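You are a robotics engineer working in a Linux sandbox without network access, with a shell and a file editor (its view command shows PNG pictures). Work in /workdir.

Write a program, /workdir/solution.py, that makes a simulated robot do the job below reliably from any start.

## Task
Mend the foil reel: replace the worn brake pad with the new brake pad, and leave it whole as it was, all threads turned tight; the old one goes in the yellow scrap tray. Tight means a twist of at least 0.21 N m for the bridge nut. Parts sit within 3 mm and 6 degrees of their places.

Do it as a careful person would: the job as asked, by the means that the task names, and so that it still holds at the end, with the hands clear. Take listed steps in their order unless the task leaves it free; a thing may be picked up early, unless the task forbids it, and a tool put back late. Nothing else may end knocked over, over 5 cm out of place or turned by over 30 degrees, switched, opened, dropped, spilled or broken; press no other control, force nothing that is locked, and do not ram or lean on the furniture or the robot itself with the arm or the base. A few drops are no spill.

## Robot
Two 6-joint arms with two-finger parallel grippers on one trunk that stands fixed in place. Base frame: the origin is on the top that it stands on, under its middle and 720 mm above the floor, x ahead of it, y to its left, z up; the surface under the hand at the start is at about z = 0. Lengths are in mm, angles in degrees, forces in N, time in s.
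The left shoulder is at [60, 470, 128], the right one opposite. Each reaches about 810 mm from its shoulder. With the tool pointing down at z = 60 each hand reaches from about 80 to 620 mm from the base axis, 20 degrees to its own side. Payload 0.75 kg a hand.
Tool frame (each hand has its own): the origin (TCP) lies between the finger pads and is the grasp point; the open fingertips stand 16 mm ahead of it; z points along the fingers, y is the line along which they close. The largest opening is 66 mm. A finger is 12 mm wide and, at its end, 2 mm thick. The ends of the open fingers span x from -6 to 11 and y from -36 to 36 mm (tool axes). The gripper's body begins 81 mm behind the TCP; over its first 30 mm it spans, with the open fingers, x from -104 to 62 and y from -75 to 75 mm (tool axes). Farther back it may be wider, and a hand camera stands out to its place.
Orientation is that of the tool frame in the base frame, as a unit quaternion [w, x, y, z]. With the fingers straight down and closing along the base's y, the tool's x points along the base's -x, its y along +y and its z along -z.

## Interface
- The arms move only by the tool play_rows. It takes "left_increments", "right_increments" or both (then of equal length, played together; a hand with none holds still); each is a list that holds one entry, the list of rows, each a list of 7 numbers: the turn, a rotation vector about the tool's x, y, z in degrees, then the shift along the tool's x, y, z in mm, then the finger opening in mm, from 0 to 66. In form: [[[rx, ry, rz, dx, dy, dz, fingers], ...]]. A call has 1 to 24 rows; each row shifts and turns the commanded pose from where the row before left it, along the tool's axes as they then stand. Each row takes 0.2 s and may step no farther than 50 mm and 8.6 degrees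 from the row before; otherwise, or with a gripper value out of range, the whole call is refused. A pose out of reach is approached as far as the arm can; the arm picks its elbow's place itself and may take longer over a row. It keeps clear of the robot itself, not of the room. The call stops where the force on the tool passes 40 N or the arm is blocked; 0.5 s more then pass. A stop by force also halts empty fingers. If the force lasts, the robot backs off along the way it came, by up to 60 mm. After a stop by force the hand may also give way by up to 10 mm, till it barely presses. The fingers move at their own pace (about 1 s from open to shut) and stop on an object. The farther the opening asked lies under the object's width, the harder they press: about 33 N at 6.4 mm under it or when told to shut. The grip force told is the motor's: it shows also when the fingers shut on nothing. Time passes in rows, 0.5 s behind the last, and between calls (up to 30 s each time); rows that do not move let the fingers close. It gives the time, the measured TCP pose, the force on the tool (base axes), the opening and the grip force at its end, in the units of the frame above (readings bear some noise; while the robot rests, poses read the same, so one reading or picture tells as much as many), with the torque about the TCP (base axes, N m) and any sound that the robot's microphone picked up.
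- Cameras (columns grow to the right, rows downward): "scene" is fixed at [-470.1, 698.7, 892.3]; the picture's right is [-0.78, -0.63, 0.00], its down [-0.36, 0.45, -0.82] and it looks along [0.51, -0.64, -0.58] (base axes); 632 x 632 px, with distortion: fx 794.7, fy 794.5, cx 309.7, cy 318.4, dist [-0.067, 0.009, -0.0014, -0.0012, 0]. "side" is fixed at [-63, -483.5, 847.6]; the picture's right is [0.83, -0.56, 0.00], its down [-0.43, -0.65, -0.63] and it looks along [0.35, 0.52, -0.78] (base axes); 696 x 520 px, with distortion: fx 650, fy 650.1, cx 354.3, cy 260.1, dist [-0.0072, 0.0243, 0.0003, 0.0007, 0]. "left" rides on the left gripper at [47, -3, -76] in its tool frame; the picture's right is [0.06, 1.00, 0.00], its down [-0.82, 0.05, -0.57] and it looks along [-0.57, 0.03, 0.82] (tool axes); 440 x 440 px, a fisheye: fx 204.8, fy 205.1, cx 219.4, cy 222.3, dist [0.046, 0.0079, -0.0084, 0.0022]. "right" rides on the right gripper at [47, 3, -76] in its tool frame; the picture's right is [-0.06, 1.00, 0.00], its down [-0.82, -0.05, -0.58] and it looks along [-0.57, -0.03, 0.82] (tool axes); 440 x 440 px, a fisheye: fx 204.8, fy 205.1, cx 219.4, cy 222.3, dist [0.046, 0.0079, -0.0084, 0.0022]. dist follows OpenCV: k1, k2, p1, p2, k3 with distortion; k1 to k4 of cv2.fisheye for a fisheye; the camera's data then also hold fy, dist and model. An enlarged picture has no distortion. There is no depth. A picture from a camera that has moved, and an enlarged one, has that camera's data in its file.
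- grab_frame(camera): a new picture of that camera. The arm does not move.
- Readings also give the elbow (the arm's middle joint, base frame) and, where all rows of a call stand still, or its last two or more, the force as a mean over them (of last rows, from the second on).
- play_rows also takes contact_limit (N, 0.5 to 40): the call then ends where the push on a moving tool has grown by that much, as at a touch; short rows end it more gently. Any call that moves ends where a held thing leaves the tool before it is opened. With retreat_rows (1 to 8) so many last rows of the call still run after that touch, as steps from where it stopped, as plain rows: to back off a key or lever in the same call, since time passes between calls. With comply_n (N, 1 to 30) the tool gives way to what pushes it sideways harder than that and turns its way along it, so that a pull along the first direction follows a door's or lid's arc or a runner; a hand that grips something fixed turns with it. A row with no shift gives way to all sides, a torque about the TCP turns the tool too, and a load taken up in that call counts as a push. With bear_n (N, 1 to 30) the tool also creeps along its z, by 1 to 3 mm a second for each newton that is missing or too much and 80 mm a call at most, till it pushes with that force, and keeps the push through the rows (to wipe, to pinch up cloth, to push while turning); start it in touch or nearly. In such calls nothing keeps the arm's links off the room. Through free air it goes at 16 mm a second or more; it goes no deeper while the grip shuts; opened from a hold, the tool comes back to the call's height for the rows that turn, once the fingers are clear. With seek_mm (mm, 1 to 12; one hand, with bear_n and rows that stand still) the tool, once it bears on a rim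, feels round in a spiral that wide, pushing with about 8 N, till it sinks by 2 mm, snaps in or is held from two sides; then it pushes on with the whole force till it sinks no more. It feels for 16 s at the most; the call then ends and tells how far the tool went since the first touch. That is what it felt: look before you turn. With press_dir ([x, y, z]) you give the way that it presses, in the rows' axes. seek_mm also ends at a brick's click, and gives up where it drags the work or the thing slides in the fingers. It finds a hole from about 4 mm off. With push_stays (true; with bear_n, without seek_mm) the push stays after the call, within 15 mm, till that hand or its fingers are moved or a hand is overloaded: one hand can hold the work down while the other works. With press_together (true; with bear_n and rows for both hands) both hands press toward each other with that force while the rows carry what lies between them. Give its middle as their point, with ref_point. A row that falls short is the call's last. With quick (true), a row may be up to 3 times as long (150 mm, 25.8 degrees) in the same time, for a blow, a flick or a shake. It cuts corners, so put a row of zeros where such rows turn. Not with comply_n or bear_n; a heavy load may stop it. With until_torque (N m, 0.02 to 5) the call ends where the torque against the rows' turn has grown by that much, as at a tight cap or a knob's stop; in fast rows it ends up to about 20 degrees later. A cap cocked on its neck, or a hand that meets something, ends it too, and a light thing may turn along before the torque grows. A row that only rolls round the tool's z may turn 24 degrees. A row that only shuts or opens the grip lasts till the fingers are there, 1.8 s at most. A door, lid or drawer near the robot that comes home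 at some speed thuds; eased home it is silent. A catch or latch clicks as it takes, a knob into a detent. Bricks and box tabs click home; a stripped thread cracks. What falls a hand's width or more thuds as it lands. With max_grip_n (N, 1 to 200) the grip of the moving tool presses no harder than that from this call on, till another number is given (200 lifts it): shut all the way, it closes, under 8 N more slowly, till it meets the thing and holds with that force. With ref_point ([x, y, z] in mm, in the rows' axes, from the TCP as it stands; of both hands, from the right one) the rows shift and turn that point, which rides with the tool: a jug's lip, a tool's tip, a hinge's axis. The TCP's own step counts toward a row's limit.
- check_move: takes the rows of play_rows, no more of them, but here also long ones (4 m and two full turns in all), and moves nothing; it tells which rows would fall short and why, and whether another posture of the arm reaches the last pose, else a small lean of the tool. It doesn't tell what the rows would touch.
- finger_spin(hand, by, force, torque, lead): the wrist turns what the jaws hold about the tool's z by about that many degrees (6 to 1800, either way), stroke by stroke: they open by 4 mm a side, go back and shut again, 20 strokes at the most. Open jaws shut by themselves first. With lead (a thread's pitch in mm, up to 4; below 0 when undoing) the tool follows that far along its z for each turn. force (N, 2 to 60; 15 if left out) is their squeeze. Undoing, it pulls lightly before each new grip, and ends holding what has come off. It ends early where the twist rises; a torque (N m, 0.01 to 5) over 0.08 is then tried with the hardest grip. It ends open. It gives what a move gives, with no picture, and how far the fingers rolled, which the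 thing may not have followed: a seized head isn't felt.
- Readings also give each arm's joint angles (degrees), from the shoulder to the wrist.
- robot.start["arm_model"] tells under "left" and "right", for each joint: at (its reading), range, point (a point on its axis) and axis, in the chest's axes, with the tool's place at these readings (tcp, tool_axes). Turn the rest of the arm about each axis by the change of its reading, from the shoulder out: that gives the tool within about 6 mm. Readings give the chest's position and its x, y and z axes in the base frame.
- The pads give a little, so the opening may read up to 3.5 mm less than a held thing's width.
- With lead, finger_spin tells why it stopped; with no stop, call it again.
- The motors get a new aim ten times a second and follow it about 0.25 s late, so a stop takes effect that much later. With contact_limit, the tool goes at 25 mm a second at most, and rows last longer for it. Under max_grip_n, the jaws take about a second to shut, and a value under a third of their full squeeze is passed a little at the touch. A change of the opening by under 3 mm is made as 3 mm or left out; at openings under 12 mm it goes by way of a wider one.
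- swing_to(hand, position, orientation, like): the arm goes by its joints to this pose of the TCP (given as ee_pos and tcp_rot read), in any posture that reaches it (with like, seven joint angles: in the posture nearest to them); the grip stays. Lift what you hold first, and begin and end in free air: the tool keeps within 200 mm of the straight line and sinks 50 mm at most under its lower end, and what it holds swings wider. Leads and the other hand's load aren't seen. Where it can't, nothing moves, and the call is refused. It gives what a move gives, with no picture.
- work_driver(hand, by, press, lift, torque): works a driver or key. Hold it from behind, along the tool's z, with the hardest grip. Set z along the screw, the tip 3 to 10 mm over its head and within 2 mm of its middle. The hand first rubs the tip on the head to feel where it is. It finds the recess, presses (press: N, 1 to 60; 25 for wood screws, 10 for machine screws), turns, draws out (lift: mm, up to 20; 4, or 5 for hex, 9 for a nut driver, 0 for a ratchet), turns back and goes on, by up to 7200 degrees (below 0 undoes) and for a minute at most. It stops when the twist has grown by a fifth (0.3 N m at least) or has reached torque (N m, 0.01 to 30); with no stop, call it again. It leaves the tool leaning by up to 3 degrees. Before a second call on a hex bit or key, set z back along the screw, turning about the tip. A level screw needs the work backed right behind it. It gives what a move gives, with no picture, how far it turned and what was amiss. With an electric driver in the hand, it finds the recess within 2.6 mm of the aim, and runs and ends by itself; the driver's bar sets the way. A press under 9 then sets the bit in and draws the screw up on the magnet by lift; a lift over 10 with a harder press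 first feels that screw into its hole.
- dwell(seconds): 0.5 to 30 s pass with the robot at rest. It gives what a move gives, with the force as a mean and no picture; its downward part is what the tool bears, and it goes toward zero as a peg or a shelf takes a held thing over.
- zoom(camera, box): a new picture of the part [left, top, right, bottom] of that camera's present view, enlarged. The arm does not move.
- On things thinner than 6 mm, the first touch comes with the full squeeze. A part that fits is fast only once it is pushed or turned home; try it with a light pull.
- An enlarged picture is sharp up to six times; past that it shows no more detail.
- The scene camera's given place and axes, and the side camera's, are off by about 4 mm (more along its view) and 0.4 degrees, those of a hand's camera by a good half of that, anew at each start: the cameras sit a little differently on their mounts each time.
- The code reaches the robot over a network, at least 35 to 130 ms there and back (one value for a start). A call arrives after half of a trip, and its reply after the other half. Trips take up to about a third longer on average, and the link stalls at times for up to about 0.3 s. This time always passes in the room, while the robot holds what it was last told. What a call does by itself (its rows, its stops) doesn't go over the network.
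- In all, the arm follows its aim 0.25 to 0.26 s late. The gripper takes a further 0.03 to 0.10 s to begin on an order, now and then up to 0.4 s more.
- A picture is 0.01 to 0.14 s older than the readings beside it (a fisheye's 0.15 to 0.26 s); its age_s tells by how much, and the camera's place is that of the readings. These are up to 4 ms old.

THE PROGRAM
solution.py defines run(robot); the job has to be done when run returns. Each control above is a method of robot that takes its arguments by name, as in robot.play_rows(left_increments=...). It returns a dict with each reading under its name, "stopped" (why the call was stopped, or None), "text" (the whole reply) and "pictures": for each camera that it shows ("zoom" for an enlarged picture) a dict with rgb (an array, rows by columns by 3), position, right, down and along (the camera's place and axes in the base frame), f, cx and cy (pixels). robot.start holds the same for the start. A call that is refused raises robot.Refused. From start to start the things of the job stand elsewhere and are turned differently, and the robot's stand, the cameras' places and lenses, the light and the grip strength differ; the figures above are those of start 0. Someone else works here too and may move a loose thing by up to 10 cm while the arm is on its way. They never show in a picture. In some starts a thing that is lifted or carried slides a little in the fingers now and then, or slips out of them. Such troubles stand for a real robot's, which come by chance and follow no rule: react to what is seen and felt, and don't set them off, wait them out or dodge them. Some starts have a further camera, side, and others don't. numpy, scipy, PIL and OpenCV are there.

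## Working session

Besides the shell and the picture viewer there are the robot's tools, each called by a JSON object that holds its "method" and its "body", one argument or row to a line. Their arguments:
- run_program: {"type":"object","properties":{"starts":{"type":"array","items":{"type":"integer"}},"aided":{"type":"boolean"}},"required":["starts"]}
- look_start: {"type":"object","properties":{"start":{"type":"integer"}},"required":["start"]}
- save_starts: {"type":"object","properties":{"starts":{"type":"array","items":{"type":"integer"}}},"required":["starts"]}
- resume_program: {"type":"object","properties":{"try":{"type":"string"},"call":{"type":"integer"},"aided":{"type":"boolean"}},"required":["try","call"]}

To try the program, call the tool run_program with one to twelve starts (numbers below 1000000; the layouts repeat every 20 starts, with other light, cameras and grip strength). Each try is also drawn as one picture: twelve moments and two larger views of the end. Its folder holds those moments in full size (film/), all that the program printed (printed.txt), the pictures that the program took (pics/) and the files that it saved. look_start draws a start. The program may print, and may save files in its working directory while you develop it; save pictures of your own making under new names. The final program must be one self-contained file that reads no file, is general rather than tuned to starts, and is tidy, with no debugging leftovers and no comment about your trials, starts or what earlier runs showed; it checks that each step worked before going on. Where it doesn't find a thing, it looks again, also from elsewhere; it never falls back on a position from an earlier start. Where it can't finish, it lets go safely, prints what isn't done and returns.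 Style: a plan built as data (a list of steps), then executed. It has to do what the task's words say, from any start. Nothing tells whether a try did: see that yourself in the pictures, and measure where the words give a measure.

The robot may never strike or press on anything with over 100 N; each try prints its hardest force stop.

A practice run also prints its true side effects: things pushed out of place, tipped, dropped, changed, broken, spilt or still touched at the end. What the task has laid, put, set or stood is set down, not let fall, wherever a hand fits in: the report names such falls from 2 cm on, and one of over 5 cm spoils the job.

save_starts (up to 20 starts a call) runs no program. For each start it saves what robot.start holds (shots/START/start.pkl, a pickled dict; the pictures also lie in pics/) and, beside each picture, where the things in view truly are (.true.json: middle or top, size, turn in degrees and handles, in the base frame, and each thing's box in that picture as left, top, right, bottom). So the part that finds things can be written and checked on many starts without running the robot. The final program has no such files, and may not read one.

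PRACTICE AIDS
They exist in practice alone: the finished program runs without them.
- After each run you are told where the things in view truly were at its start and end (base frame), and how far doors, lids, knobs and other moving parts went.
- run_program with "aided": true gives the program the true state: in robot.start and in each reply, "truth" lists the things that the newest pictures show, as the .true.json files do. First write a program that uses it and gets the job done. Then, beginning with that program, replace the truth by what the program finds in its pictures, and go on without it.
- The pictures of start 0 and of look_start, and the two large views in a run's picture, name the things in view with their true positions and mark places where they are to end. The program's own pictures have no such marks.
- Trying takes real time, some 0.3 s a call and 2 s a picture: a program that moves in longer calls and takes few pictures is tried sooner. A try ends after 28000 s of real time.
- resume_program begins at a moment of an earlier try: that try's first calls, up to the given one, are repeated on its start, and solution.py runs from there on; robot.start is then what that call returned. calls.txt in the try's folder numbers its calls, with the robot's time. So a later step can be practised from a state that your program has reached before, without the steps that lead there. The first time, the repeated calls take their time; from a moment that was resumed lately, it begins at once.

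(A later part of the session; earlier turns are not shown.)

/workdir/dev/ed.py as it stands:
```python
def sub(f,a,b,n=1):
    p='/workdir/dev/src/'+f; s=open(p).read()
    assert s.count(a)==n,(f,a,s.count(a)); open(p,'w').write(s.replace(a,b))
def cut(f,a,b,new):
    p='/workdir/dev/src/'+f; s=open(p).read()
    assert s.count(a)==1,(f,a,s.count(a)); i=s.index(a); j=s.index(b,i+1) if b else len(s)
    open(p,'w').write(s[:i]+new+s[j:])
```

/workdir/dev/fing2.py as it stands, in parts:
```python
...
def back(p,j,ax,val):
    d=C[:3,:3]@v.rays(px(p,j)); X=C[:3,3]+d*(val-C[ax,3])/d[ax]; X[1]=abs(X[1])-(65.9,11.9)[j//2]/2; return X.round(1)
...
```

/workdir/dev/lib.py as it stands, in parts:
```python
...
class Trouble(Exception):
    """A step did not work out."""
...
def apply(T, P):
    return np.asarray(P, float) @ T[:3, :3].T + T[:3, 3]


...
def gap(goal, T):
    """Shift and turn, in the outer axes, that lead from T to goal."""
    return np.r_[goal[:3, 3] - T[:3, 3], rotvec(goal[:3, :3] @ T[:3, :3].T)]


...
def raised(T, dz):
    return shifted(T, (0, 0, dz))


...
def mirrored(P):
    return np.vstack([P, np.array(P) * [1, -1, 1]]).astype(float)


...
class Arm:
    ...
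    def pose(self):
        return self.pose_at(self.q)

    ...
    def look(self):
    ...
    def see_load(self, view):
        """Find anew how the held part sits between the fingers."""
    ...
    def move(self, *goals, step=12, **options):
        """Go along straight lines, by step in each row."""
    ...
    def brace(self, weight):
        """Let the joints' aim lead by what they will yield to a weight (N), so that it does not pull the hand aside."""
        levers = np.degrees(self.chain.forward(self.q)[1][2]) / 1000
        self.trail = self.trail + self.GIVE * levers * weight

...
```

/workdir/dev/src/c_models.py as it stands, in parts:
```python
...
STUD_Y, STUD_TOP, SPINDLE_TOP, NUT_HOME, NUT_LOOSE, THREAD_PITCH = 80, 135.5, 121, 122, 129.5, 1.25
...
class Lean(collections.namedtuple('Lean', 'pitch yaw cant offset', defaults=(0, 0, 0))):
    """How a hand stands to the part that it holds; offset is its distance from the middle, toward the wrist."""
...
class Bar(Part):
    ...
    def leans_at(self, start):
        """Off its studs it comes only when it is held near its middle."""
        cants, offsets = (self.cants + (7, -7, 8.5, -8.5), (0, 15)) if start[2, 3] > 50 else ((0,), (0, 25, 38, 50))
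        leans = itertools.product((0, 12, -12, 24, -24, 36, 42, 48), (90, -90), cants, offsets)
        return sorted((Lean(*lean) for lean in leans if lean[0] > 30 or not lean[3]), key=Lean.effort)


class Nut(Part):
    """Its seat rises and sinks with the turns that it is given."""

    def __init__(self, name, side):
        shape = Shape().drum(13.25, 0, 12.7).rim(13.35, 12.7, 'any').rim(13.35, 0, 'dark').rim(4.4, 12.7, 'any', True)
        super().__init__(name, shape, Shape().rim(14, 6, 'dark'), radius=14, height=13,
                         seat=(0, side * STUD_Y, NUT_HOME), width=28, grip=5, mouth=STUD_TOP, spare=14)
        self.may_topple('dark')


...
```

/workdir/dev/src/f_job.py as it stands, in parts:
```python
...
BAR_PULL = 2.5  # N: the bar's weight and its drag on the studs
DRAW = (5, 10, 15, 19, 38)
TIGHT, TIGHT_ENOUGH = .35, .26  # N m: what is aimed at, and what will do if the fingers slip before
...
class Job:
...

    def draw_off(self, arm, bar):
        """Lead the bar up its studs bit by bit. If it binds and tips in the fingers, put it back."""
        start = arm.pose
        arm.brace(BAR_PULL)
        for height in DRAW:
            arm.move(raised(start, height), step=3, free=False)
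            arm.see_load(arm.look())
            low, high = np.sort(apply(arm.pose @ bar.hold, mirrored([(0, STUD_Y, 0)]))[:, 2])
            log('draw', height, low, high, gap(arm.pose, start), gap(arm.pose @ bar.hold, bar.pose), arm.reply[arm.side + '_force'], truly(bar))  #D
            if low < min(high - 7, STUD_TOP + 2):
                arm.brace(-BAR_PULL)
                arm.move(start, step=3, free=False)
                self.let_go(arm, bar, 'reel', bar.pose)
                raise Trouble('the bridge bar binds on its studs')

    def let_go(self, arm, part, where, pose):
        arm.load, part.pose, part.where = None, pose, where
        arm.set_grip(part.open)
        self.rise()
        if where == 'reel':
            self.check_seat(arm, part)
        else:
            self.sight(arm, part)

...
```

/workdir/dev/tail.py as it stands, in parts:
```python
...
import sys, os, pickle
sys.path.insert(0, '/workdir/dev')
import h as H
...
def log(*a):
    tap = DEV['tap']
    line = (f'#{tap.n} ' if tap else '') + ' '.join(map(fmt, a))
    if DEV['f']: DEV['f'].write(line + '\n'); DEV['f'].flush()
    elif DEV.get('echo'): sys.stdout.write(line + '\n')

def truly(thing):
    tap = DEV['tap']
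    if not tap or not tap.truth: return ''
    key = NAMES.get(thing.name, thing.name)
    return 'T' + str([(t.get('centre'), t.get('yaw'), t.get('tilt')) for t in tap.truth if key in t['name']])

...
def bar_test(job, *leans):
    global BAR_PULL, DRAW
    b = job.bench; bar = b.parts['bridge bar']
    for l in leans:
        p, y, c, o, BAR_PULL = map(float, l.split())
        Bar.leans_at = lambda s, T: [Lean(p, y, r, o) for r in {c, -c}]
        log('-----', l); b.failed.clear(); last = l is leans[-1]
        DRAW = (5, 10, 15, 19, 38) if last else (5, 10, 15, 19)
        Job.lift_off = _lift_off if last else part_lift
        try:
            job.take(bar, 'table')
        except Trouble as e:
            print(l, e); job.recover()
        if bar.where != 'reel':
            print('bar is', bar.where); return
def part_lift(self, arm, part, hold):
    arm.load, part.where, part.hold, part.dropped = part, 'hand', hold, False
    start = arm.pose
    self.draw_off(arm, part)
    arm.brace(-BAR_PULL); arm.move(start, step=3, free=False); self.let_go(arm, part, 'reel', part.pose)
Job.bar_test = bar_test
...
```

```bash
cd /workdir; for f in runs/02[2-7]_*/log.txt runs/033_*/log.txt; do n=$(grep -c PRINT $f); echo "== $f $(tail -1 $f | cut -c1-60)"; grep -B2 PRINT $f | grep -v '^--' | grep -v 'is tight at\|mended' | grep -B2 PRINT | grep -v ' turn ' | cut -c1-170; done | head -230
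```

```text
== runs/022_start0/log.txt #628 search right nut 4 0.42 [228.9 -52.8 0.0 0.0 0.0 -0.0] 
#99 way (0, 0) (0, 0) 0 [np.float64(75.2), np.float64(15.5)]
#101 learn right [-0.2 -0.0 0.1 -0.0 0.1 -0.0] sup 0.45 n 138
#101 PRINT bring right nut table: the right hand does not see the reel
#399 sight flange [0.7 1.4 -0.9 -0.0 0.0 0.0] [120.9 219.8 0.1 -0.1 0.3 -60.0] T[([121.0, 220.0, 7.0], -148.0, 0)] sup 0.74 n 126
#401 sight flange [4.9 8.4 -0.4 -0.0 -0.3 0.0] [125.8 228.2 -0.2 -0.0 -0.0 -60.0] T[([184.0, 281.0, 7.0], -148.0, 0)] sup 0.10 n 111
#401 PRINT bring flange reel: the flange is not where it was
--
#590 at 0.80 [0.4 -0.5 1.0 -0.0 -0.1 0.1]
#591 clamp right nut 26.80 26.50
#592 PRINT bring right nut reel: the right arm was stopped in row 7 (right hand): the held thing left the tool
#623 learn right [-0.1 0.2 0.4 0.0 -0.0 0.0] sup 0.73 n 269
#623 sight right nut [0.1 -0.0 0.5 0.0 0.0 -0.0] [283.2 -128.5 130.5 0.0 0.0 0.7] T[([280.0, 30.0, 128.0], -109.0, 0), ([99.0, -149.0, 18.0], 33.0, 90)] sup 0.11 n 73
#623 PRINT bring right nut reel: the right nut is not where it was
== runs/022_start12/log.txt #355 PRINT Not done: bring worn pad tray; bring new pad reel
#273 at 0.31 [-0.1 0.3 -0.3 -0.1 0.1 -0.0]
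#274 clamp hub 23.10 29.00
#275 PRINT bring hub table: the left arm was stopped in row 9 (left hand): the held thing left the tool
#292 at 2.45 [-0.4 -1.5 -3.8 -0.2 0.2 0.0]
#293 clamp worn pad 56.10 33.10
#293 PRINT bring worn pad tray: the fingers do not hold the worn pad
#305 at 0.87 [0.1 -0.3 -1.6 -0.1 0.1 0.1]
#306 clamp worn pad 57.10 33.20
#306 PRINT bring worn pad tray: the fingers do not hold the worn pad
#317 at 0.57 [0.2 -0.2 -1.0 0.1 -0.2 0.1]
#318 clamp worn pad 56.10 33.00
#318 PRINT bring worn pad tray: the fingers do not hold the worn pad
#330 at 0.78 [-0.1 0.8 0.3 0.2 0.1 -0.3]
#331 clamp worn pad 56.80 33.20
#331 PRINT bring worn pad tray: the fingers do not hold the worn pad
#340 at 0.65 [0.2 -0.5 -0.7 -0.0 0.1 -0.0]
#341 clamp worn pad 56.80 33.30
#341 PRINT bring worn pad tray: the fingers do not hold the worn pad
#354 at 2.12 [-0.5 -0.6 -4.0 0.0 0.0 0.1]
#355 clamp worn pad 56.10 32.50
#355 PRINT bring worn pad tray: the fingers do not hold the worn pad
#355 PRINT Not done: bring worn pad tray; bring new pad reel; bring hub reel; bring foil roll reel; bring flange reel; bring spring reel; bring bridge bar reel; bring lef
== runs/022_start19/log.txt #317 PRINT Not done: bring bridge bar table; bring spring ta
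#133 pull 12 4.20
#139 clamp left nut 18.90 0.10
#139 PRINT bring left nut table: the fingers do not hold the left nut
#144 learn left [-0.3 -0.3 0.5 -0.0 0.2 -0.1] sup 0.66 n 180
#144 sight left nut [-0.2 -0.7 2.1 0.1 -0.0 0.0] [137.0 88.3 132.0 0.1 -0.0 0.4] T[([91.0, 136.0, 7.0], -87.0, 180), ([130.0, -80.0, 129.0], -90.0, 0)] sup 0.22 n 55
#144 PRINT bring left nut table: the left nut is not where it was
#317 load bridge bar [0.2 -0.7 -0.8 0.2 0.0 0.6] [138.4 7.9 146.6 -0.8 0.6 0.8] T[([131.0, -1.0, 152.0], -90.0, 3)] sup 0.81 n 153
#317 put bridge bar table right 15.08 0 [380.0 -380.0 0.0 0.0 0.0 -90.0] -177.78 [22.7 -20.3 152.8 -72.7 13.2 -84.3]
#317 PRINT bring bridge bar table: the right arm has no free way
#317 put bridge bar table right 15.08 0 [380.0 -380.0 0.0 0.0 0.0 -90.0] -177.78 [22.7 -20.3 152.8 -72.7 13.2 -84.3]
#317 PRINT bring bridge bar table: the right arm has no free way
#317 put bridge bar table right 15.08 0 [380.0 -380.0 0.0 0.0 0.0 -90.0] -177.78 [22.7 -20.3 152.8 -72.7 13.2 -84.3]
#317 PRINT bring bridge bar table: the right arm has no free way
#317 put bridge bar table right 15.08 0 [380.0 -380.0 0.0 0.0 0.0 -90.0] -177.78 [22.7 -20.3 152.8 -72.7 13.2 -84.3]
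#317 PRINT bring bridge bar table: the right arm has no free way
#317 put bridge bar table right 15.08 0 [380.0 -380.0 0.0 0.0 0.0 -90.0] -177.78 [22.7 -20.3 152.8 -72.7 13.2 -84.3]
#317 PRINT bring bridge bar table: the right arm has no free way
#317 put bridge bar table right 15.08 0 [380.0 -380.0 0.0 0.0 0.0 -90.0] -177.78 [22.7 -20.3 152.8 -72.7 13.2 -84.3]
#317 PRINT bring bridge bar table: the right arm has no free way
#317 PRINT Not done: bring bridge bar table; bring spring table; bring flange table; bring foil roll table; bring hub table; bring worn pad tray; bring new pad reel; brin
== runs/022_start6/log.txt #688 PRINT The reel is mended. cpu 54
#283 way (0, 0) (0, 0) 0 [np.float64(30.9), np.float64(28.7)]
#285 sight scrap tray [19.6 -5.9 0.1 0.1 0.7 0.1] [147.0 -220.8 2.7 -0.2 0.4 -108.5] T[(None, -109.0, None), ([123.0, -226.0, 14.0], -109.0, 0)] sup 0.53 n 67
#285 PRINT bring worn pad tray: the worn pad does not get there
#362 sight foil roll [0.2 -0.6 0.2 0.2 -0.1 0.0] [382.1 -399.7 0.1 0.0 -0.3 -0.0] T[([369.0, -400.0, 25.0], -90.0, 0)] sup 0.74 n 121
#364 sight foil roll [-2.3 3.5 -0.0 -0.1 0.3 -0.0] [379.8 -396.2 0.1 -0.1 0.0 -0.0] T[([345.0, -463.0, 25.0], -90.0, 0)] sup 0.05 n 118
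#364 PRINT bring foil roll reel: the foil roll is not where it was
#479 sink 112.00 3 [1.0 1.2 12.7 1.5 -0.7 0.1] [1.1, 1.6, 15.5]
#480 sink 112.00 8 [1.0 1.2 12.8 2.0 -0.9 0.1] [1.1, 0.7, 18.7]
#480 PRINT bring bridge bar reel: the bridge bar sticks
== runs/023_start100/log.txt #640 PRINT The reel is mended. cpu 51
#321 take hub left 6.65 90 90.00 13.45 [14.9 -15.1 129.7 14.3 63.0 99.0]
#324 sight hub [-17.9 3.4 -2.5 -0.6 0.1 0.0] [283.2 364.0 0.2 -0.0 -0.0 0.0] T[([272.0, 302.0, 27.0], -92.0, 0)] sup 0.08 n 109
#324 PRINT bring hub reel: the hub is not where it was
== runs/023_start102/log.txt #916 PRINT The reel is mended. cpu 58
#113 pull 10 2.46
#114 PRINT bring left nut table: the left arm was stopped in row 6 (left hand): the held thing left the tool
#224 pull 10 2.72
#225 PRINT bring right nut table: the right arm was stopped in row 6 (right hand): the held thing left the tool
#427 sight new pad [2.1 -1.7 2.0 0.1 0.2 -0.0] [174.4 216.9 2.0 0.1 0.2 0.1] T[([170.0, 214.0, 5.0], 61.0, 0)] sup 0.74 n 86
#429 sight new pad [2.2 2.1 -2.1 -0.1 -0.2 -0.0] [176.6 219.0 -0.0 -0.0 0.0 0.1] T[([205.0, 304.0, 5.0], 60.0, 0)] sup 0.01 n 81
#429 PRINT bring new pad reel: the new pad is not where it was
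--
#766 learn left [0.1 -0.2 -0.1 -0.0 0.0 0.0] sup 0.67 n 333
#766 sight left nut [-0.2 0.0 3.2 -0.1 0.1 -0.0] [135.3 82.3 125.6 -0.1 0.1 0.2] T[([130.0, 80.0, 128.0], 53.0, 0), ([235.0, -319.0, 7.0], 6.0, 0)] sup 0.69 n 64
#766 PRINT tighten left nut: the left nut is not down on the bar
== runs/023_start108/log.txt #635 PRINT The reel is mended. cpu 81
#120 pull 10 2.31
#121 PRINT bring right nut table: the right arm was stopped in row 6 (right hand): the held thing left the tool
#364 sight flange [0.3 -0.4 0.1 0.0 0.0 0.0] [357.3 243.1 -0.2 0.3 -0.3 0.0] T[([354.0, 244.0, 7.0], -91.0, 0)] sup 0.82 n 126
#366 sight flange [-0.3 0.8 0.1 -0.3 0.3 0.0] [357.0 243.9 -0.0 -0.0 -0.0 0.0] T[([433.0, 199.0, 7.0], -93.0, 0)] sup 0.09 n 114
#366 PRINT bring flange reel: the flange is not where it was
#384 load flange [0.3 0.5 1.1 0.6 -0.4 -0.0] [435.6 197.1 69.5 0.6 -0.6 -0.2] T[([433.0, 198.0, 77.0], -93.0, 0)] sup 0.79 n 96
#384 put flange reel left 2.39 0 [179.9 -50.1 82.0 0.0 0.0 -0.1] 49.87 [73.8 34.5 50.0 5.2 93.0 128.0]
#384 PRINT bring flange reel: the left arm has no free way
#385 put flange reel left 2.48 -20 [179.9 -50.1 82.0 0.0 0.0 -20.1] 29.87 [73.3 38.0 43.8 6.5 98.5 108.2]
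#385 PRINT bring flange reel: the left arm has no free way
== runs/023_start111/log.txt #836 PRINT The reel is mended. cpu 260
#36 search reel 6 0.31 [167.2 -20.1 0.0 0.0 0.0 -88.6] T[([230.0, 50.0, 117.0], -90.0, 0)]
#39 search reel 6 0.31 [167.1 -16.5 0.0 -0.0 -0.0 -92.4] T[([230.0, 50.0, 117.0], -90.0, 0)]
#39 PRINT survey: the reel is nowhere to be seen
#74 search reel 6 0.31 [163.1 -21.0 0.0 0.0 0.0 -87.4] T[([230.0, 50.0, 117.0], -90.0, 0)]
#77 search reel 6 0.31 [168.5 -16.3 0.0 -0.0 -0.0 -92.6] T[([230.0, 50.0, 117.0], -90.0, 0)]
#77 PRINT survey: the reel is nowhere to be seen
#112 search reel 6 0.31 [166.5 -17.1 0.0 0.0 0.0 -89.7] T[([230.0, 50.0, 117.0], -90.0, 0)]
#115 search reel 6 0.33 [168.7 -18.9 0.0 -0.0 -0.0 -91.4] T[([230.0, 50.0, 117.0], -90.0, 0)]
#115 PRINT survey: the reel is nowhere to be seen
#343 at 0.68 [0.5 0.4 -0.3 -0.1 -0.2 -0.0]
#344 clamp foil roll 53.40 27.50
#345 PRINT bring foil roll table: the left arm was stopped in row 9 (left hand): the held thing left the tool
#388 at 0.43 [0.1 -0.4 0.0 -0.3 -0.1 -0.2]
#389 clamp hub 23.20 27.00
#390 PRINT bring hub table: the left arm was stopped in row 7 (left hand): the held thing left the tool
== runs/023_start112/log.txt #641 PRINT The reel is mended. cpu 44
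== runs/023_start114/log.txt #725 PRINT The reel is mended. cpu 48
#315 learn left [0.2 -0.2 0.1 0.0 0.0 -0.0] sup 0.69 n 521
#315 sight new pad [0.3 -0.6 4.3 0.0 0.0 0.0] [184.1 0.5 22.3 0.0 0.0 -19.9] T[([180.0, 0.0, 23.0], 4.0, 0)] sup 0.80 n 81
#315 PRINT bring new pad reel: the new pad is not home
#327 at 1.14 [-0.0 0.9 -1.5 -0.0 0.2 -0.2]
#328 clamp new pad 48.60 32.50
#329 PRINT bring new pad reel: the left arm was stopped in row 9 (left hand): the held thing left the tool
#502 sight bridge bar [-0.6 -1.3 -0.5 0.0 -0.1 0.1] [321.1 299.9 -0.3 0.1 -0.1 -89.4] T[([318.0, 297.0, 5.0], -179.0, 0)] sup 0.85 n 163
#504 sight bridge bar [-7.3 -2.7 -2.3 -0.0 0.6 -3.0] [313.8 297.2 -2.6 -0.4 0.4 -92.4] T[([325.0, 369.0, 5.0], -177.0, 0)] sup 0.14 n 163
#504 PRINT bring bridge bar reel: the bridge bar is not where it was
== runs/023_start115/log.txt #1621 PRINT bring right nut table: the right nut is nowhere 
#86 clamp left nut 26.80 32.10
#88 PRINT bring left nut table: the left arm was stopped in row 4 (left hand): the held thing left the tool
#116 pull 10 2.34
#117 PRINT bring left nut table: the left arm was stopped in row 1 (left hand): the held thing left the tool
#135 pull 10 2.84
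#136 PRINT bring left nut table: the left arm was stopped in row 6 (left hand): the held thing left the tool
--
#774 learn left [-0.1 0.5 -0.1 0.1 0.1 -0.0] sup 0.74 n 294
#774 sight left nut [-0.9 0.0 3.3 0.1 -0.3 0.0] [132.4 138.1 125.7 0.1 -0.3 0.0] T[([130.0, 130.0, 128.0], -79.0, 0), ([218.0, -146.0, 7.0], -136.0, 0)] sup 0.74 n 69
#774 PRINT tighten left nut: the left nut is not down on the bar
--
#928 learn right [-0.7 0.7 0.7 0.1 0.2 -0.0] sup 0.76 n 270
#928 sight right nut [0.1 -0.3 2.3 0.0 0.0 -0.0] [133.4 -22.2 124.7 0.0 0.0 0.0] T[([130.0, 130.0, 128.0], -83.0, 0), ([130.0, -30.0, 128.0], -128.0, 0)] sup 0.75 n 54
#928 PRINT tighten right nut: the right nut is not down on the bar
#932 learn right [0.2 -1.1 -0.3 -0.1 0.2 -0.0] sup 0.68 n 153
#932 sight right nut [0.1 0.3 -2.8 -0.0 0.0 0.0] [133.5 -21.9 121.8 -0.0 0.1 0.0] T[([130.0, 130.0, 128.0], -83.0, 0), ([130.0, -30.0, 128.0], -128.0, 0)] sup 0.26 n 36
#932 PRINT tighten right nut: the right nut is not where it was
#947 at 0.26 [0.1 0.1 0.4 0.0 -0.1 0.1]
#948 clamp right nut 26.60 32.40
#949 PRINT tighten right nut: the right arm was stopped in row 4 (right hand): the held thing left the tool
#966 at 0.55 [-0.4 0.2 -0.7 -0.1 -0.3 0.5]
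#967 clamp right nut 26.40 33.20
#968 PRINT tighten right nut: the right arm was stopped in row 4 (right hand): the held thing left the tool
#988 at 1.29 [-1.1 0.5 -0.7 0.0 0.2 0.1]
#989 clamp right nut 26.40 32.80
#990 PRINT tighten right nut: the right arm was stopped in row 4 (right hand): the held thing left the tool
#1008 at 0.87 [-0.1 0.9 -0.1 -0.2 -0.2 0.1]
#1009 clamp right nut 26.80 27.00
#1010 PRINT tighten right nut: the right arm was stopped in row 4 (right hand): the held thing left the tool
#1030 at 1.08 [0.1 -1.1 -0.4 0.1 0.2 0.0]
#1031 clamp right nut 26.80 27.10
#1032 PRINT tighten right nut: the right arm was stopped in row 4 (right hand): the held thing left the tool
#1053 at 1.38 [0.7 1.2 -0.5 0.3 0.1 -0.2]
#1054 clamp right nut 26.80 26.90
#1055 PRINT tighten right nut: the right arm was stopped in row 4 (right hand): the held thing left the tool
#1055 PRINT Not done: tighten right nut; rest
#1055 put right nut table right 3.69 -30 [220.0 -140.0 0.0 0.0 0.0 -30.0] -30.00 [54.5 5.8 110.9 18.0 65.7 74.2]
#1055 way 1 1 [1, 1] [9.3, 28.8]
#1057 PRINT bring right nut table: the right nut has left the fingers
#1139 search right nut 6 0.40 [123.5 -362.6 0.0 0.0 0.0 0.1] T[([130.0, 130.0, 128.0], -83.0, 0), ([130.0, -30.0, 128.0], -128.0, 0)]
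#1141 search right nut 1 0.28 [116.0 -375.7 0.0 0.0 0.0 0.0] T[([130.0, 130.0, 128.0], -83.0, 0), ([130.0, -30.0, 128.0], -128.0, 0)]
#1141 PRINT bring right nut table: the right nut is nowhere to be seen
#1217 way 1 1 [1, 1] [21.7, 56.2]
#1219 search right nut 1 0.22 [-9.6 -165.6 0.0 0.0 0.0 0.0] T[([130.0, 130.0, 128.0], -83.0, 0), ([130.0, -30.0, 128.0], -128.0, 0)]
#1219 PRINT bring right nut table: the right nut is nowhere to be seen
#1293 search right nut 6 0.46 [119.6 -350.7 0.0 0.0 0.0 0.1] T[([130.0, 130.0, 128.0], -83.0, 0), ([130.0, -30.0, 128.0], -128.0, 0)]
#1295 search right nut 1 0.29 [115.0 -374.2 0.0 0.0 0.0 0.0] T[([130.0, 130.0, 128.0], -83.0, 0), ([130.0, -30.0, 128.0], -128.0, 0)]
#1295 PRINT bring right nut table: the right nut is nowhere to be seen
#1375 way 1 1 [2, 1] [58.1, 20.3]
#1377 search right nut 1 0.23 [205.9 9.9 0.0 0.0 0.0 0.0] T[([130.0, 130.0, 128.0], -83.0, 0), ([130.0, -30.0, 128.0], -128.0, 0)]
#1377 PRINT bring right nut table: the right nut is nowhere to be seen
#1457 search right nut 6 0.33 [17.0 -191.3 0.0 0.0 0.0 0.0] T[([130.0, 130.0, 128.0], -83.0, 0), ([130.0, -30.0, 128.0], -128.0, 0)]
#1459 search right nut 1 0.17 [34.1 -200.3 0.0 0.0 0.0 -0.0] T[([130.0, 130.0, 128.0], -83.0, 0), ([130.0, -30.0, 128.0], -128.0, 0)]
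#1459 PRINT bring right nut table: the right nut is nowhere to be seen
#1541 search right nut 6 0.46 [161.8 -403.4 0.0 0.0 0.0 0.0] T[([130.0, 130.0, 128.0], -83.0, 0), ([130.0, -30.0, 128.0], -128.0, 0)]
#1543 search right nut 1 0.33 [137.7 -406.0 0.0 0.0 0.0 0.0] T[([130.0, 130.0, 128.0], -83.0, 0), ([130.0, -30.0, 128.0], -128.0, 0)]
#1543 PRINT bring right nut table: the right nut is nowhere to be seen
#1619 search right nut 6 0.34 [18.5 -193.5 0.0 0.0 0.0 0.0] T[([130.0, 130.0, 128.0], -83.0, 0), ([130.0, -30.0, 128.0], -128.0, 0)]
#1621 search right nut 1 0.26 [-9.0 -166.6 0.0 0.0 0.0 -0.0] T[([130.0, 130.0, 128.0], -83.0, 0), ([130.0, -30.0, 128.0], -128.0, 0)]
#1621 PRINT bring right nut table: the right nut is nowhere to be seen
== runs/023_start119/log.txt #916 PRINT The reel is mended. cpu 83
#95 pull 10 2.57
#96 PRINT bring left nut table: the left arm was stopped in row 5 (left hand): the held thing left the tool
#120 pull 10 2.17
#121 PRINT bring left nut table: the left arm was stopped in row 6 (left hand): the held thing left the tool
#142 pull 10 2.56
#143 PRINT bring left nut table: the left arm was stopped in row 6 (left hand): the held thing left the tool
#185 clamp right nut 19.10 0.10
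#185 PRINT bring right nut table: the fingers do not hold the right nut
--
#751 learn left [0.6 -0.5 0.5 -0.1 -0.1 -0.0] sup 0.71 n 347
#751 sight left nut [-0.6 -0.0 4.2 -0.2 0.1 -0.0] [131.2 76.7 126.6 -0.2 0.1 -0.0] T[([130.0, 80.0, 128.0], 4.0, 0), ([180.0, -256.0, 7.0], 13.0, 0)] sup 0.71 n 63
#751 PRINT tighten left nut: the left nut is not down on the bar
--
#894 learn right [-0.5 0.3 0.3 0.0 0.1 0.0] sup 0.79 n 261
#894 sight right nut [-0.5 -0.1 2.6 0.1 0.0 0.0] [131.2 -83.4 124.9 0.1 0.0 -0.0] T[([130.0, 80.0, 128.0], 0.0, 0), ([130.0, -80.0, 128.0], -68.0, 0)] sup 0.71 n 65
#894 PRINT tighten right nut: the right nut is not down on the bar
== runs/024_start121/log.txt #747 PRINT The reel is mended. cpu 67
== runs/024_start123/log.txt #678 PRINT The reel is mended. cpu 66
#554 clamp left nut 26.90 26.40
#555 PRINT tighten left nut: the left arm was stopped in row 12 (left hand): the held thing left the tool
--
#582 sight right nut [0.1 2.1 -0.3 -0.0 0.2 -0.0] [339.6 341.6 2.9 -0.0 -0.3 0.0] T[([280.0, 130.0, 128.0], -69.0, 0), ([334.0, 339.0, 7.0], -46.0, 0)] sup 0.72 n 72
#584 sight right nut [3.0 -4.3 -2.9 0.4 0.2 0.0] [342.6 337.2 0.0 0.4 -0.1 0.0] T[([280.0, 130.0, 128.0], -69.0, 0), ([289.0, 311.0, 7.0], -51.0, 0)] sup 0.17 n 72
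#584 PRINT bring right nut reel: the right nut is not where it was
== runs/024_start124/log.txt #656 PRINT The reel is mended. cpu 60
== runs/024_start125/log.txt #651 PRINT The reel is mended. cpu 63
== runs/024_start127/log.txt #624 PRINT The reel is mended. cpu 60
== runs/024_start129/log.txt #655 PRINT The reel is mended. cpu 60
#561 at [1.3 -0.6 0.7 0.2 -0.4 -0.0]
#562 clamp right nut 26.20 32.50
#563 PRINT bring right nut reel: the right arm was stopped in row 5 (right hand): the held thing left the tool
== runs/025_start125/log.txt #584 PRINT stopped as asked cpu 12
#295 clamp spring 17.50 27.10
#297 load spring [0.1 0.0 0.8 0.0 -1.1 -0.0] [136.6 241.5 71.9 0.3 -0.4 -0.3] T[([136.0, 243.0, 80.0], -92.0, 1)] sup 0.64 n 55
#302 PRINT dropped spring 35 1 [139.0 240.0] T[([119.0, 307.0, 8.0], 117.0, 180)]
#303 sight spring [2.9 -0.1 1.0 -0.1 -0.1 -0.0] [142.2 239.8 0.1 -0.0 0.0 0.0] T[([119.0, 307.0, 8.0], 117.0, 180)] sup 0.02 n 64
#303 PRINT spring the spring is not where it was
#315 clamp left nut 26.30 32.00
#317 load left nut [-0.4 0.1 -2.3 -0.1 1.4 0.0] [237.5 260.4 65.0 -0.0 1.2 -0.0] T[([237.0, 260.0, 71.0], -46.0, 0), ([298.0, -140.0, 7.0], -166.0, 0)] sup 0.70 n 60
#322 PRINT dropped left nut 35 1 [239.0 260.0] T[([236.0, 260.0, 7.0], -46.0, 0), ([298.0, -140.0, 7.0], -166.0, 0)]
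#335 clamp hub 23.00 27.50
#337 load hub [-0.2 1.0 0.7 -0.4 0.3 0.0] [401.7 -299.5 67.3 -0.8 0.7 -0.1] T[([396.0, -301.0, 93.0], -94.0, 1)] sup 0.65 n 102
#342 PRINT dropped hub 35 14 [403.0 -300.0] T[([400.0, -301.0, 27.0], -95.0, 0)]
#357 clamp foil roll 53.30 27.10
#359 load foil roll [1.6 0.7 -0.4 1.0 -2.6 -0.0] [160.6 40.5 67.0 1.7 -2.5 9.4] T[([156.0, 40.0, 93.0], -81.0, 0)] sup 0.74 n 107
#364 PRINT dropped foil roll 35 8 [159.0 40.0] T[([156.0, 40.0, 25.0], -81.0, 0)]
```

```bash
cd /workdir; cat > /tmp/e11.py <<'EOF'
import sys; sys.path.insert(0,'/workdir/dev')
from ed import *
cut('c_models.py','''        """Off its studs it comes only''',"class Nut(Part)",'''        """Off its studs it comes best when it is held near its middle; there the hand may stand more canted."""
        pitches, cants, offsets = (0, 12, -12, 24, -24, 36, 42), self.cants + (7, -7, 8.5, -8.5, 10, -10), (0, 15)
        if start[2, 3] < 50:
            pitches, cants, offsets = pitches + (48,), (0,), (0, 25, 38, 50)
        leans = itertools.product(pitches, (90, -90), cants, offsets)
        return sorted((Lean(*lean) for lean in leans if lean[0] > 30 or not lean[3]), key=Lean.effort)


''')
cut('f_job.py',"    def draw_off(self","    def let_go(self",'''    def draw_off(self, arm, bar):
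        """Lead the bar up its studs bit by bit. If it binds and tips in the fingers, put it back."""
        start, trail = arm.pose, arm.trail
        arm.brace(BAR_PULL)
        for height in DRAW:
            arm.move(raised(start, height), step=3, free=False)
            arm.see_load(arm.look())
            low, high = np.sort(apply(arm.pose @ bar.hold, mirrored([(0, STUD_Y, 0)]))[:, 2])
            log('draw', height, low, high, gap(arm.pose, start), gap(arm.pose @ bar.hold, bar.pose), arm.reply[arm.side + '_force'], truly(bar))  #D
            if low < min(high - 7, STUD_TOP + 2):
                arm.trail = trail
                arm.move(start, step=3, free=False)
                self.let_go(arm, bar, 'reel', bar.pose)
                raise Trouble('the bridge bar binds on its studs')
            lag = start[2, 3] + height - arm.pose[2, 3]
            arm.brace(np.clip(.5 * (lag + .5), -.5, 1.5))

''')
sub('f_job.py',"(5, 10, 15, 19, 38)","(4, 8, 12, 16, 20, 38)")
EOF
python /tmp/e11.py
sed -i 's/DRAW = (5, 10, 15, 19, 38) if last else (5, 10, 15, 19)/DRAW = (4, 8, 12, 16, 20, 38) if last else (4, 8, 12, 16, 20)/; s/    start = arm.pose$/    start, trail = arm.pose, arm.trail/; s/arm.brace(-BAR_PULL); /arm.trail = trail; /' dev/tail.py
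python dev/build.py resume=/workdir/runs/033_start179/ck_03.pkl stop=4 patch="job.bar_test('48 90 7 15 2.5','48 90 4 38 2.5','42 90 7 15 2.5','42 90 8.5 15 2.5','42 90 10 0 2.5','42 90 4 50 2.5','42 -90 4 15 2.5','42 -90 10 15 2.5','42 90 8.5 15 2.50')" && python -c "
import sys; sys.path.insert(0,'dev'); import lib"
```

```text
(no output)
```

{"method": "resume_program", "body": {
  "try": "033_start179",
  "call": 223,
  "aided": true
}}

```text
start 179: the program ran to its end; ended at 802 s after 224 calls; force stops 0; side effects: none; picture: runs/039_start179/film.png
truly, at the start (base frame, mm): new brake pad middle [172.0, 193.0, 5.0], turned -96.0 degrees; reel hub middle [130.0, 0.0, 54.0], turned -90.0 degrees; narrow foil roll middle [130.0, 0.0, 57.0], turned -90.0 degrees; reel flange middle [130.0, 0.0, 89.0], turned -90.0 degrees; brake spring middle [130.0, 0.0, 104.0], turned -90.0 degrees; bridge bar middle [130.0, 0.0, 117.0], turned -90.0 degrees; bridge nut middle [130.0, 80.0, 129.0], turned -90.0 degrees; bridge nut middle [130.0, -80.0, 129.0], turned -90.0 degrees; worn brake pad middle [130.0, 0.0, 23.0], turned -90.0 degrees; yellow scrap tray top [49.0, -178.0, 4.0], turned -101.0 degrees; leaflet middle [335.0, -86.0, 133.0], turned -83.0 degrees; yellow scrap tray middle [49.0, -178.0, 14.0], turned -101.0 degrees
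truly, at the end (base frame, mm): new brake pad middle [172.0, 193.0, 5.0], turned -96.0 degrees; reel hub middle [130.0, 0.0, 54.0], turned -90.0 degrees; narrow foil roll middle [130.0, 0.0, 57.0], turned -90.0 degrees; reel flange middle [130.0, 0.0, 89.0], turned -90.0 degrees; brake spring middle [130.0, 0.0, 104.0], turned -90.0 degrees; bridge bar middle [361.0, 300.0, 5.0], turned 122.0 degrees; bridge nut middle [281.0, 218.0, 7.0], turned 50.0 degrees; bridge nut middle [183.0, -259.0, 7.0], turned -34.0 degrees; worn brake pad middle [130.0, 0.0, 23.0], turned -90.0 degrees; yellow scrap tray top [49.0, -178.0, 4.0], turned -101.0 degrees; leaflet middle [335.0, -86.0, 133.0], turned -83.0 degrees; yellow scrap tray middle [49.0, -178.0, 14.0], turned -101.0 degrees
42 -90 10 15 2.5 the bridge bar binds on its studs
bar is hand
stopped as asked cpu 15
```

```bash
cd /workdir; cat runs/039_start179/log.txt | grep -v '^#[0-9]* \(learn\|load\|way\|tip\|at\|clamp\)' | cut -c1-250
```

```text
#223 ----- 48 90 7 15 2.5
#223 take bridge bar left 65.06 0 90.11 48.38 [75.1 -3.6 120.6 42.2 22.0 134.9]
#235 draw 4 113.78 114.75 [-0.1 0.7 3.0 0.0 0.9 0.5] [-1.4 0.1 2.3 0.3 7.8 0.4] [-1.0, -0.4, -6.6] T[([130.0, 1.0, 120.0], -89.0, 1)]
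#237 draw 8 117.74 121.57 [-0.2 0.9 8.4 -0.1 1.1 1.1] [-1.3 0.5 7.7 1.3 7.7 0.5] [-0.4, -1.3, -7.2] T[([130.0, 1.0, 125.0], -90.0, 2)]
#239 draw 12 121.25 124.79 [-0.3 0.9 11.6 -0.2 1.1 1.1] [-1.4 0.4 11.0 1.2 7.3 0.4] [0.7, -0.8, -6.1] T[([130.0, 1.0, 128.0], -90.0, 2)]
#241 draw 16 125.39 130.16 [-0.4 0.8 16.6 -0.2 1.1 1.0] [-1.5 0.3 15.8 1.7 7.0 0.3] [-0.2, -0.9, -7.5] T[([130.0, 1.0, 134.0], -90.0, 2)]
#243 draw 20 129.91 134.49 [-0.1 0.3 21.0 -0.2 1.3 1.3] [-1.1 -0.2 20.2 1.6 6.9 0.5] [0.1, 0.1, -6.8] T[([130.0, 0.0, 138.0], -89.0, 2)]
#247 ----- 48 90 4 38 2.5
#247 take bridge bar left 56.14 0 90.11 48.13 [75.3 -8.1 125.6 38.2 19.8 136.4]
#257 draw 4 113.82 114.25 [0.5 0.4 2.3 0.0 0.5 0.4] [-0.3 0.5 2.0 0.1 4.1 -0.1] [-0.7, -8.8, -6.6] T[([130.0, 1.0, 120.0], -90.0, 3)]
#259 draw 8 121.09 121.10 [-0.2 0.4 8.8 -0.4 0.6 0.7] [-0.8 0.3 9.1 -0.0 4.2 0.2] [-0.6, -5.2, -6.2] T[([130.0, 1.0, 127.0], -90.0, 3)]
#261 draw 12 123.80 124.26 [-0.2 0.3 12.0 -0.2 0.3 0.7] [-0.6 0.3 12.0 0.1 3.8 0.3] [-0.2, -2.6, -5.5] T[([130.0, 1.0, 130.0], -90.0, 3)]
#263 draw 16 126.73 127.60 [-0.3 0.3 15.3 0.0 0.2 0.7] [-0.7 0.3 15.2 0.3 3.7 0.2] [-1.4, -7.9, -8.0] T[([130.0, 1.0, 133.0], -90.0, 3)]
#265 draw 20 130.70 131.15 [-0.2 0.5 19.0 -0.1 0.3 0.9] [-0.5 0.5 18.9 0.1 3.8 0.4] [-1.8, -5.2, -7.9] T[([130.0, 1.0, 137.0], -90.0, 3)]
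#269 ----- 42 90 7 15 2.5
#269 take bridge bar left 68.95 0 90.11 42.47 [75.4 -2.1 115.6 28.3 29.1 148.5]
#281 draw 4 116.72 117.41 [0.1 -0.1 4.4 -0.5 0.5 0.6] [-1.0 0.1 5.1 0.2 7.0 0.3] [0.2, -2.3, -6.7] T[([130.0, 0.0, 122.0], -90.0, 4)]
#283 draw 8 119.73 120.94 [0.0 0.4 7.7 -0.5 0.6 0.7] [-1.0 0.5 8.3 0.4 6.9 0.2] [0.1, -2.5, -8.8] T[([130.0, 1.0, 126.0], -90.0, 4)]
#285 draw 12 123.92 125.20 [-0.1 0.3 11.8 -0.6 0.6 0.6] [-1.2 0.3 12.6 0.4 6.7 0.2] [1.3, 0.3, -7.2] T[([130.0, 1.0, 130.0], -90.0, 4)]
#287 draw 16 128.25 130.06 [-0.2 -0.6 16.5 -0.5 0.7 0.6] [-1.3 -0.6 17.2 0.6 6.7 0.1] [0.4, 0.5, -7.3] T[([130.0, 0.0, 135.0], -90.0, 4)]
#289 draw 20 131.77 133.21 [0.0 -0.3 19.8 -0.6 0.7 0.7] [-1.0 -0.3 20.5 0.5 6.5 0.2] [2.1, 0.0, -7.8] T[([130.0, 0.0, 138.0], -90.0, 4)]
#293 ----- 42 90 8.5 15 2.5
#293 take bridge bar left 72.74 0 90.11 42.69 [74.8 -2.0 115.4 30.5 30.1 147.1]
#302 draw 4 114.09 114.19 [0.1 0.5 2.7 -0.0 0.5 0.6] [-1.2 0.2 2.1 0.0 8.3 0.2] [-0.8, -2.1, -5.6] T[([130.0, 0.0, 120.0], -90.0, 1)]
#304 draw 8 119.09 120.56 [-0.3 0.2 8.6 -0.1 1.0 0.6] [-1.8 -0.1 7.8 0.5 8.5 0.0] [-1.2, 0.7, -6.6] T[([130.0, 0.0, 126.0], -90.0, 1)]
#306 draw 12 122.32 124.38 [-0.0 0.6 11.9 -0.2 0.5 0.8] [-1.2 0.5 11.4 0.7 7.7 0.3] [0.5, -0.1, -6.8] T[([130.0, 1.0, 129.0], -90.0, 1)]
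#308 draw 16 127.36 129.36 [-0.9 -0.3 16.8 -0.3 0.7 0.6] [-2.1 -0.5 16.4 0.7 7.7 -0.0] [0.8, 0.0, -7.3] T[([129.0, 0.0, 134.0], -90.0, 1)]
#310 draw 20 131.50 132.94 [-0.7 -0.1 20.5 -0.4 0.7 0.7] [-1.9 -0.3 20.2 0.5 7.3 0.0] [-0.5, 0.0, -6.2] T[([129.0, 0.0, 138.0], -90.0, 1)]
#314 ----- 42 90 10 0 2.5
#314 take bridge bar left 88.77 0 90.11 42.96 [74.8 0.8 112.2 31.8 31.0 147.2]
#328 draw 4 114.94 115.43 [0.6 0.2 4.2 0.1 0.3 0.7] [-2.0 -0.0 3.2 0.1 10.0 0.6] [0.8, 0.6, -7.6] T[([130.0, 0.0, 121.0], -89.0, 0)]
#330 draw 8 119.25 119.90 [0.3 -0.1 8.8 -0.2 -0.2 0.1] [-2.3 -0.5 7.6 -0.3 9.3 -0.0] [0.4, 0.2, -7.2] T[([130.0, 0.0, 126.0], -90.0, 1)]
#332 draw 12 122.74 123.17 [0.6 0.2 12.1 -0.3 0.1 0.6] [-2.0 -0.1 11.0 0.1 9.4 0.4] [1.5, 1.0, -6.4] T[([130.0, 0.0, 129.0], -89.0, 0)]
#334 draw 16 125.75 127.68 [0.1 -0.2 15.5 -0.2 0.2 0.6] [-2.3 -0.3 14.7 0.7 9.3 0.3] [0.7, 0.3, -7.3] T[([130.0, 0.0, 133.0], -90.0, 0)]
#336 draw 20 131.54 132.53 [0.2 -0.2 20.6 -0.4 0.6 0.6] [-2.4 -0.4 20.0 0.3 9.3 0.2] [-0.6, -0.9, -7.5] T[([130.0, 0.0, 138.0], -90.0, 0)]
#340 ----- 42 90 4 50 2.5
#340 take bridge bar left 58.48 0 90.11 42.15 [75.2 -8.7 122.7 25.2 27.4 148.8]
#350 draw 4 116.13 116.40 [-0.3 0.7 4.7 -0.1 0.1 0.9] [-0.8 0.3 4.3 0.1 3.6 0.5] [0.2, -3.8, -6.6] T[([130.0, 1.0, 122.0], -89.0, 0)]
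#352 draw 8 115.50 118.71 [0.0 0.7 6.7 0.3 -0.2 0.3] [-1.1 0.6 5.1 1.1 3.1 -0.2] [-0.8, -2.0, -6.0] T[([130.0, 1.0, 123.0], -90.0, 1)]
#354 draw 12 123.74 125.12 [-0.1 0.5 13.2 -0.5 -0.3 0.4] [-1.2 0.0 12.4 0.5 2.8 -0.2] [-0.7, -1.9, -6.3] T[([130.0, 0.0, 130.0], -90.0, 0)]
#356 draw 16 122.77 126.89 [0.2 0.7 14.5 0.2 0.0 1.0] [-0.3 0.5 12.8 1.5 3.0 0.3] [0.3, -2.8, -6.6] T[([130.0, 1.0, 131.0], -90.0, 1)]
#358 draw 20 130.12 134.11 [-0.3 0.6 21.8 -0.3 -0.3 0.6] [-1.1 0.3 20.1 1.4 2.6 -0.1] [-1.8, -0.6, -7.2] T[([129.0, 1.0, 138.0], -90.0, 1)]
#362 ----- 42 -90 4 15 2.5
#362 take bridge bar right 46.43 0 -89.89 42.15 [75.0 -3.3 116.2 28.4 28.7 152.0]
#378 draw 4 115.18 115.38 [-0.8 0.2 3.2 0.1 0.4 -0.5] [-1.5 0.2 3.3 -0.1 4.1 -0.1] [1.4, -1.7, -6.4] T[([130.0, 1.0, 121.0], -90.0, 2)]
#380 draw 8 120.41 120.77 [-0.6 0.5 8.4 0.5 0.6 -0.6] [-1.2 0.9 8.6 0.1 4.0 -0.2] [-0.6, -0.2, -4.9] T[([130.0, 1.0, 126.0], -90.0, 2)]
#382 draw 12 124.87 125.29 [-0.5 0.5 12.8 0.5 0.5 -0.4] [-1.2 0.8 13.1 0.1 3.7 0.0] [-0.7, -1.1, -6.6] T[([130.0, 1.0, 130.0], -90.0, 2)]
#384 draw 16 129.00 129.59 [0.0 0.3 16.8 0.6 0.4 -0.5] [-0.5 0.5 17.3 0.2 3.4 -0.1] [0.7, -0.1, -6.9] T[([130.0, 1.0, 134.0], -90.0, 2)]
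#386 draw 20 133.21 133.62 [0.2 0.6 21.0 0.5 0.4 -0.5] [-0.4 0.8 21.4 0.1 3.2 -0.1] [-0.2, -1.2, -6.3] T[([130.0, 1.0, 138.0], -90.0, 2)]
#390 ----- 42 -90 10 15 2.5
#390 take bridge bar right 90.25 0 -89.89 42.96 [72.0 -2.2 114.9 38.3 33.3 145.4]
#403 draw 4 113.09 119.22 [-0.3 0.4 5.6 0.2 0.3 -0.3] [-2.1 0.4 4.2 -2.2 10.0 0.2] [0.1, 1.1, -7.1] T[([130.0, 0.0, 122.0], -90.0, 3)]
#405 draw 8 114.22 121.58 [-0.5 0.2 7.9 0.2 0.4 -0.2] [-2.4 0.6 5.9 -2.7 9.9 0.2] [0.0, 0.7, -6.1] T[([130.0, 0.0, 125.0], -90.0, 3)]
#409 PRINT 42 -90 10 15 2.5 the bridge bar binds on its studs
#410 ----- 42 90 8.5 15 2.50
#410 take bridge bar left 72.70 0 90.11 42.69 [74.8 -2.0 115.4 30.6 30.0 147.1]
#425 draw 4 113.79 114.04 [-0.4 0.4 2.9 0.1 0.3 0.6] [-1.5 0.1 1.9 0.0 8.6 0.5] [0.6, -0.2, -6.5] T[([130.0, 0.0, 120.0], -89.0, 0)]
#427 draw 8 118.50 119.98 [-0.8 -0.7 8.0 -0.5 0.3 0.2] [-2.0 -1.1 7.2 -0.5 8.3 0.0] [-0.3, -0.1, -6.7] T[([130.0, -1.0, 125.0], -90.0, 1)]
#429 draw 12 121.13 122.85 [-0.1 -0.6 11.2 -0.3 0.5 0.6] [-1.3 -0.9 10.0 0.6 8.4 0.2] [-1.1, 2.1, -7.6] T[([130.0, -1.0, 128.0], -90.0, 1)]
#431 draw 16 126.55 128.90 [-0.3 -0.5 16.5 -0.2 0.5 0.6] [-1.4 -0.6 15.7 0.8 8.0 0.2] [0.5, 0.4, -8.0] T[([130.0, -1.0, 133.0], -90.0, 1)]
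#433 draw 20 130.20 135.31 [0.0 -0.6 21.8 -0.6 0.7 0.9] [-1.1 -0.8 20.8 1.8 7.8 -0.0] [-0.9, -0.2, -6.6] T[([130.0, -1.0, 138.0], -90.0, 2)]
#435 draw 38 144.81 155.27 [0.7 -1.1 39.6 -0.5 0.5 0.9] [-0.4 -0.9 38.0 3.8 7.3 -0.5] [0.1, 0.0, -5.8] T[([131.0, -1.0, 156.0], -91.0, 4)]
#436 PRINT bar is hand
#436 ===== 3 ('bring', 'bridge bar', 'table') t 780.30 756.70 cpu 13.06
#436 put bridge bar table left 9.48 0 [360.0 300.0 0.0 -0.0 -0.0 -150.0] -59.05 [40.7 32.8 79.8 -17.6 105.6 -14.8]
#443 sink -1.61 3 [-0.7 1.6 0.3 0.4 0.2 0.2] [3.2, -2.4, 10.7]
#447 sight bridge bar [-1.7 0.8 1.7 0.2 0.2 1.6] [358.3 300.8 1.7 -0.2 0.3 -148.4] T[([361.0, 300.0, 5.0], 122.0, 0)] sup 0.81 n 163
#447 PRINT stopped as asked cpu 15
```

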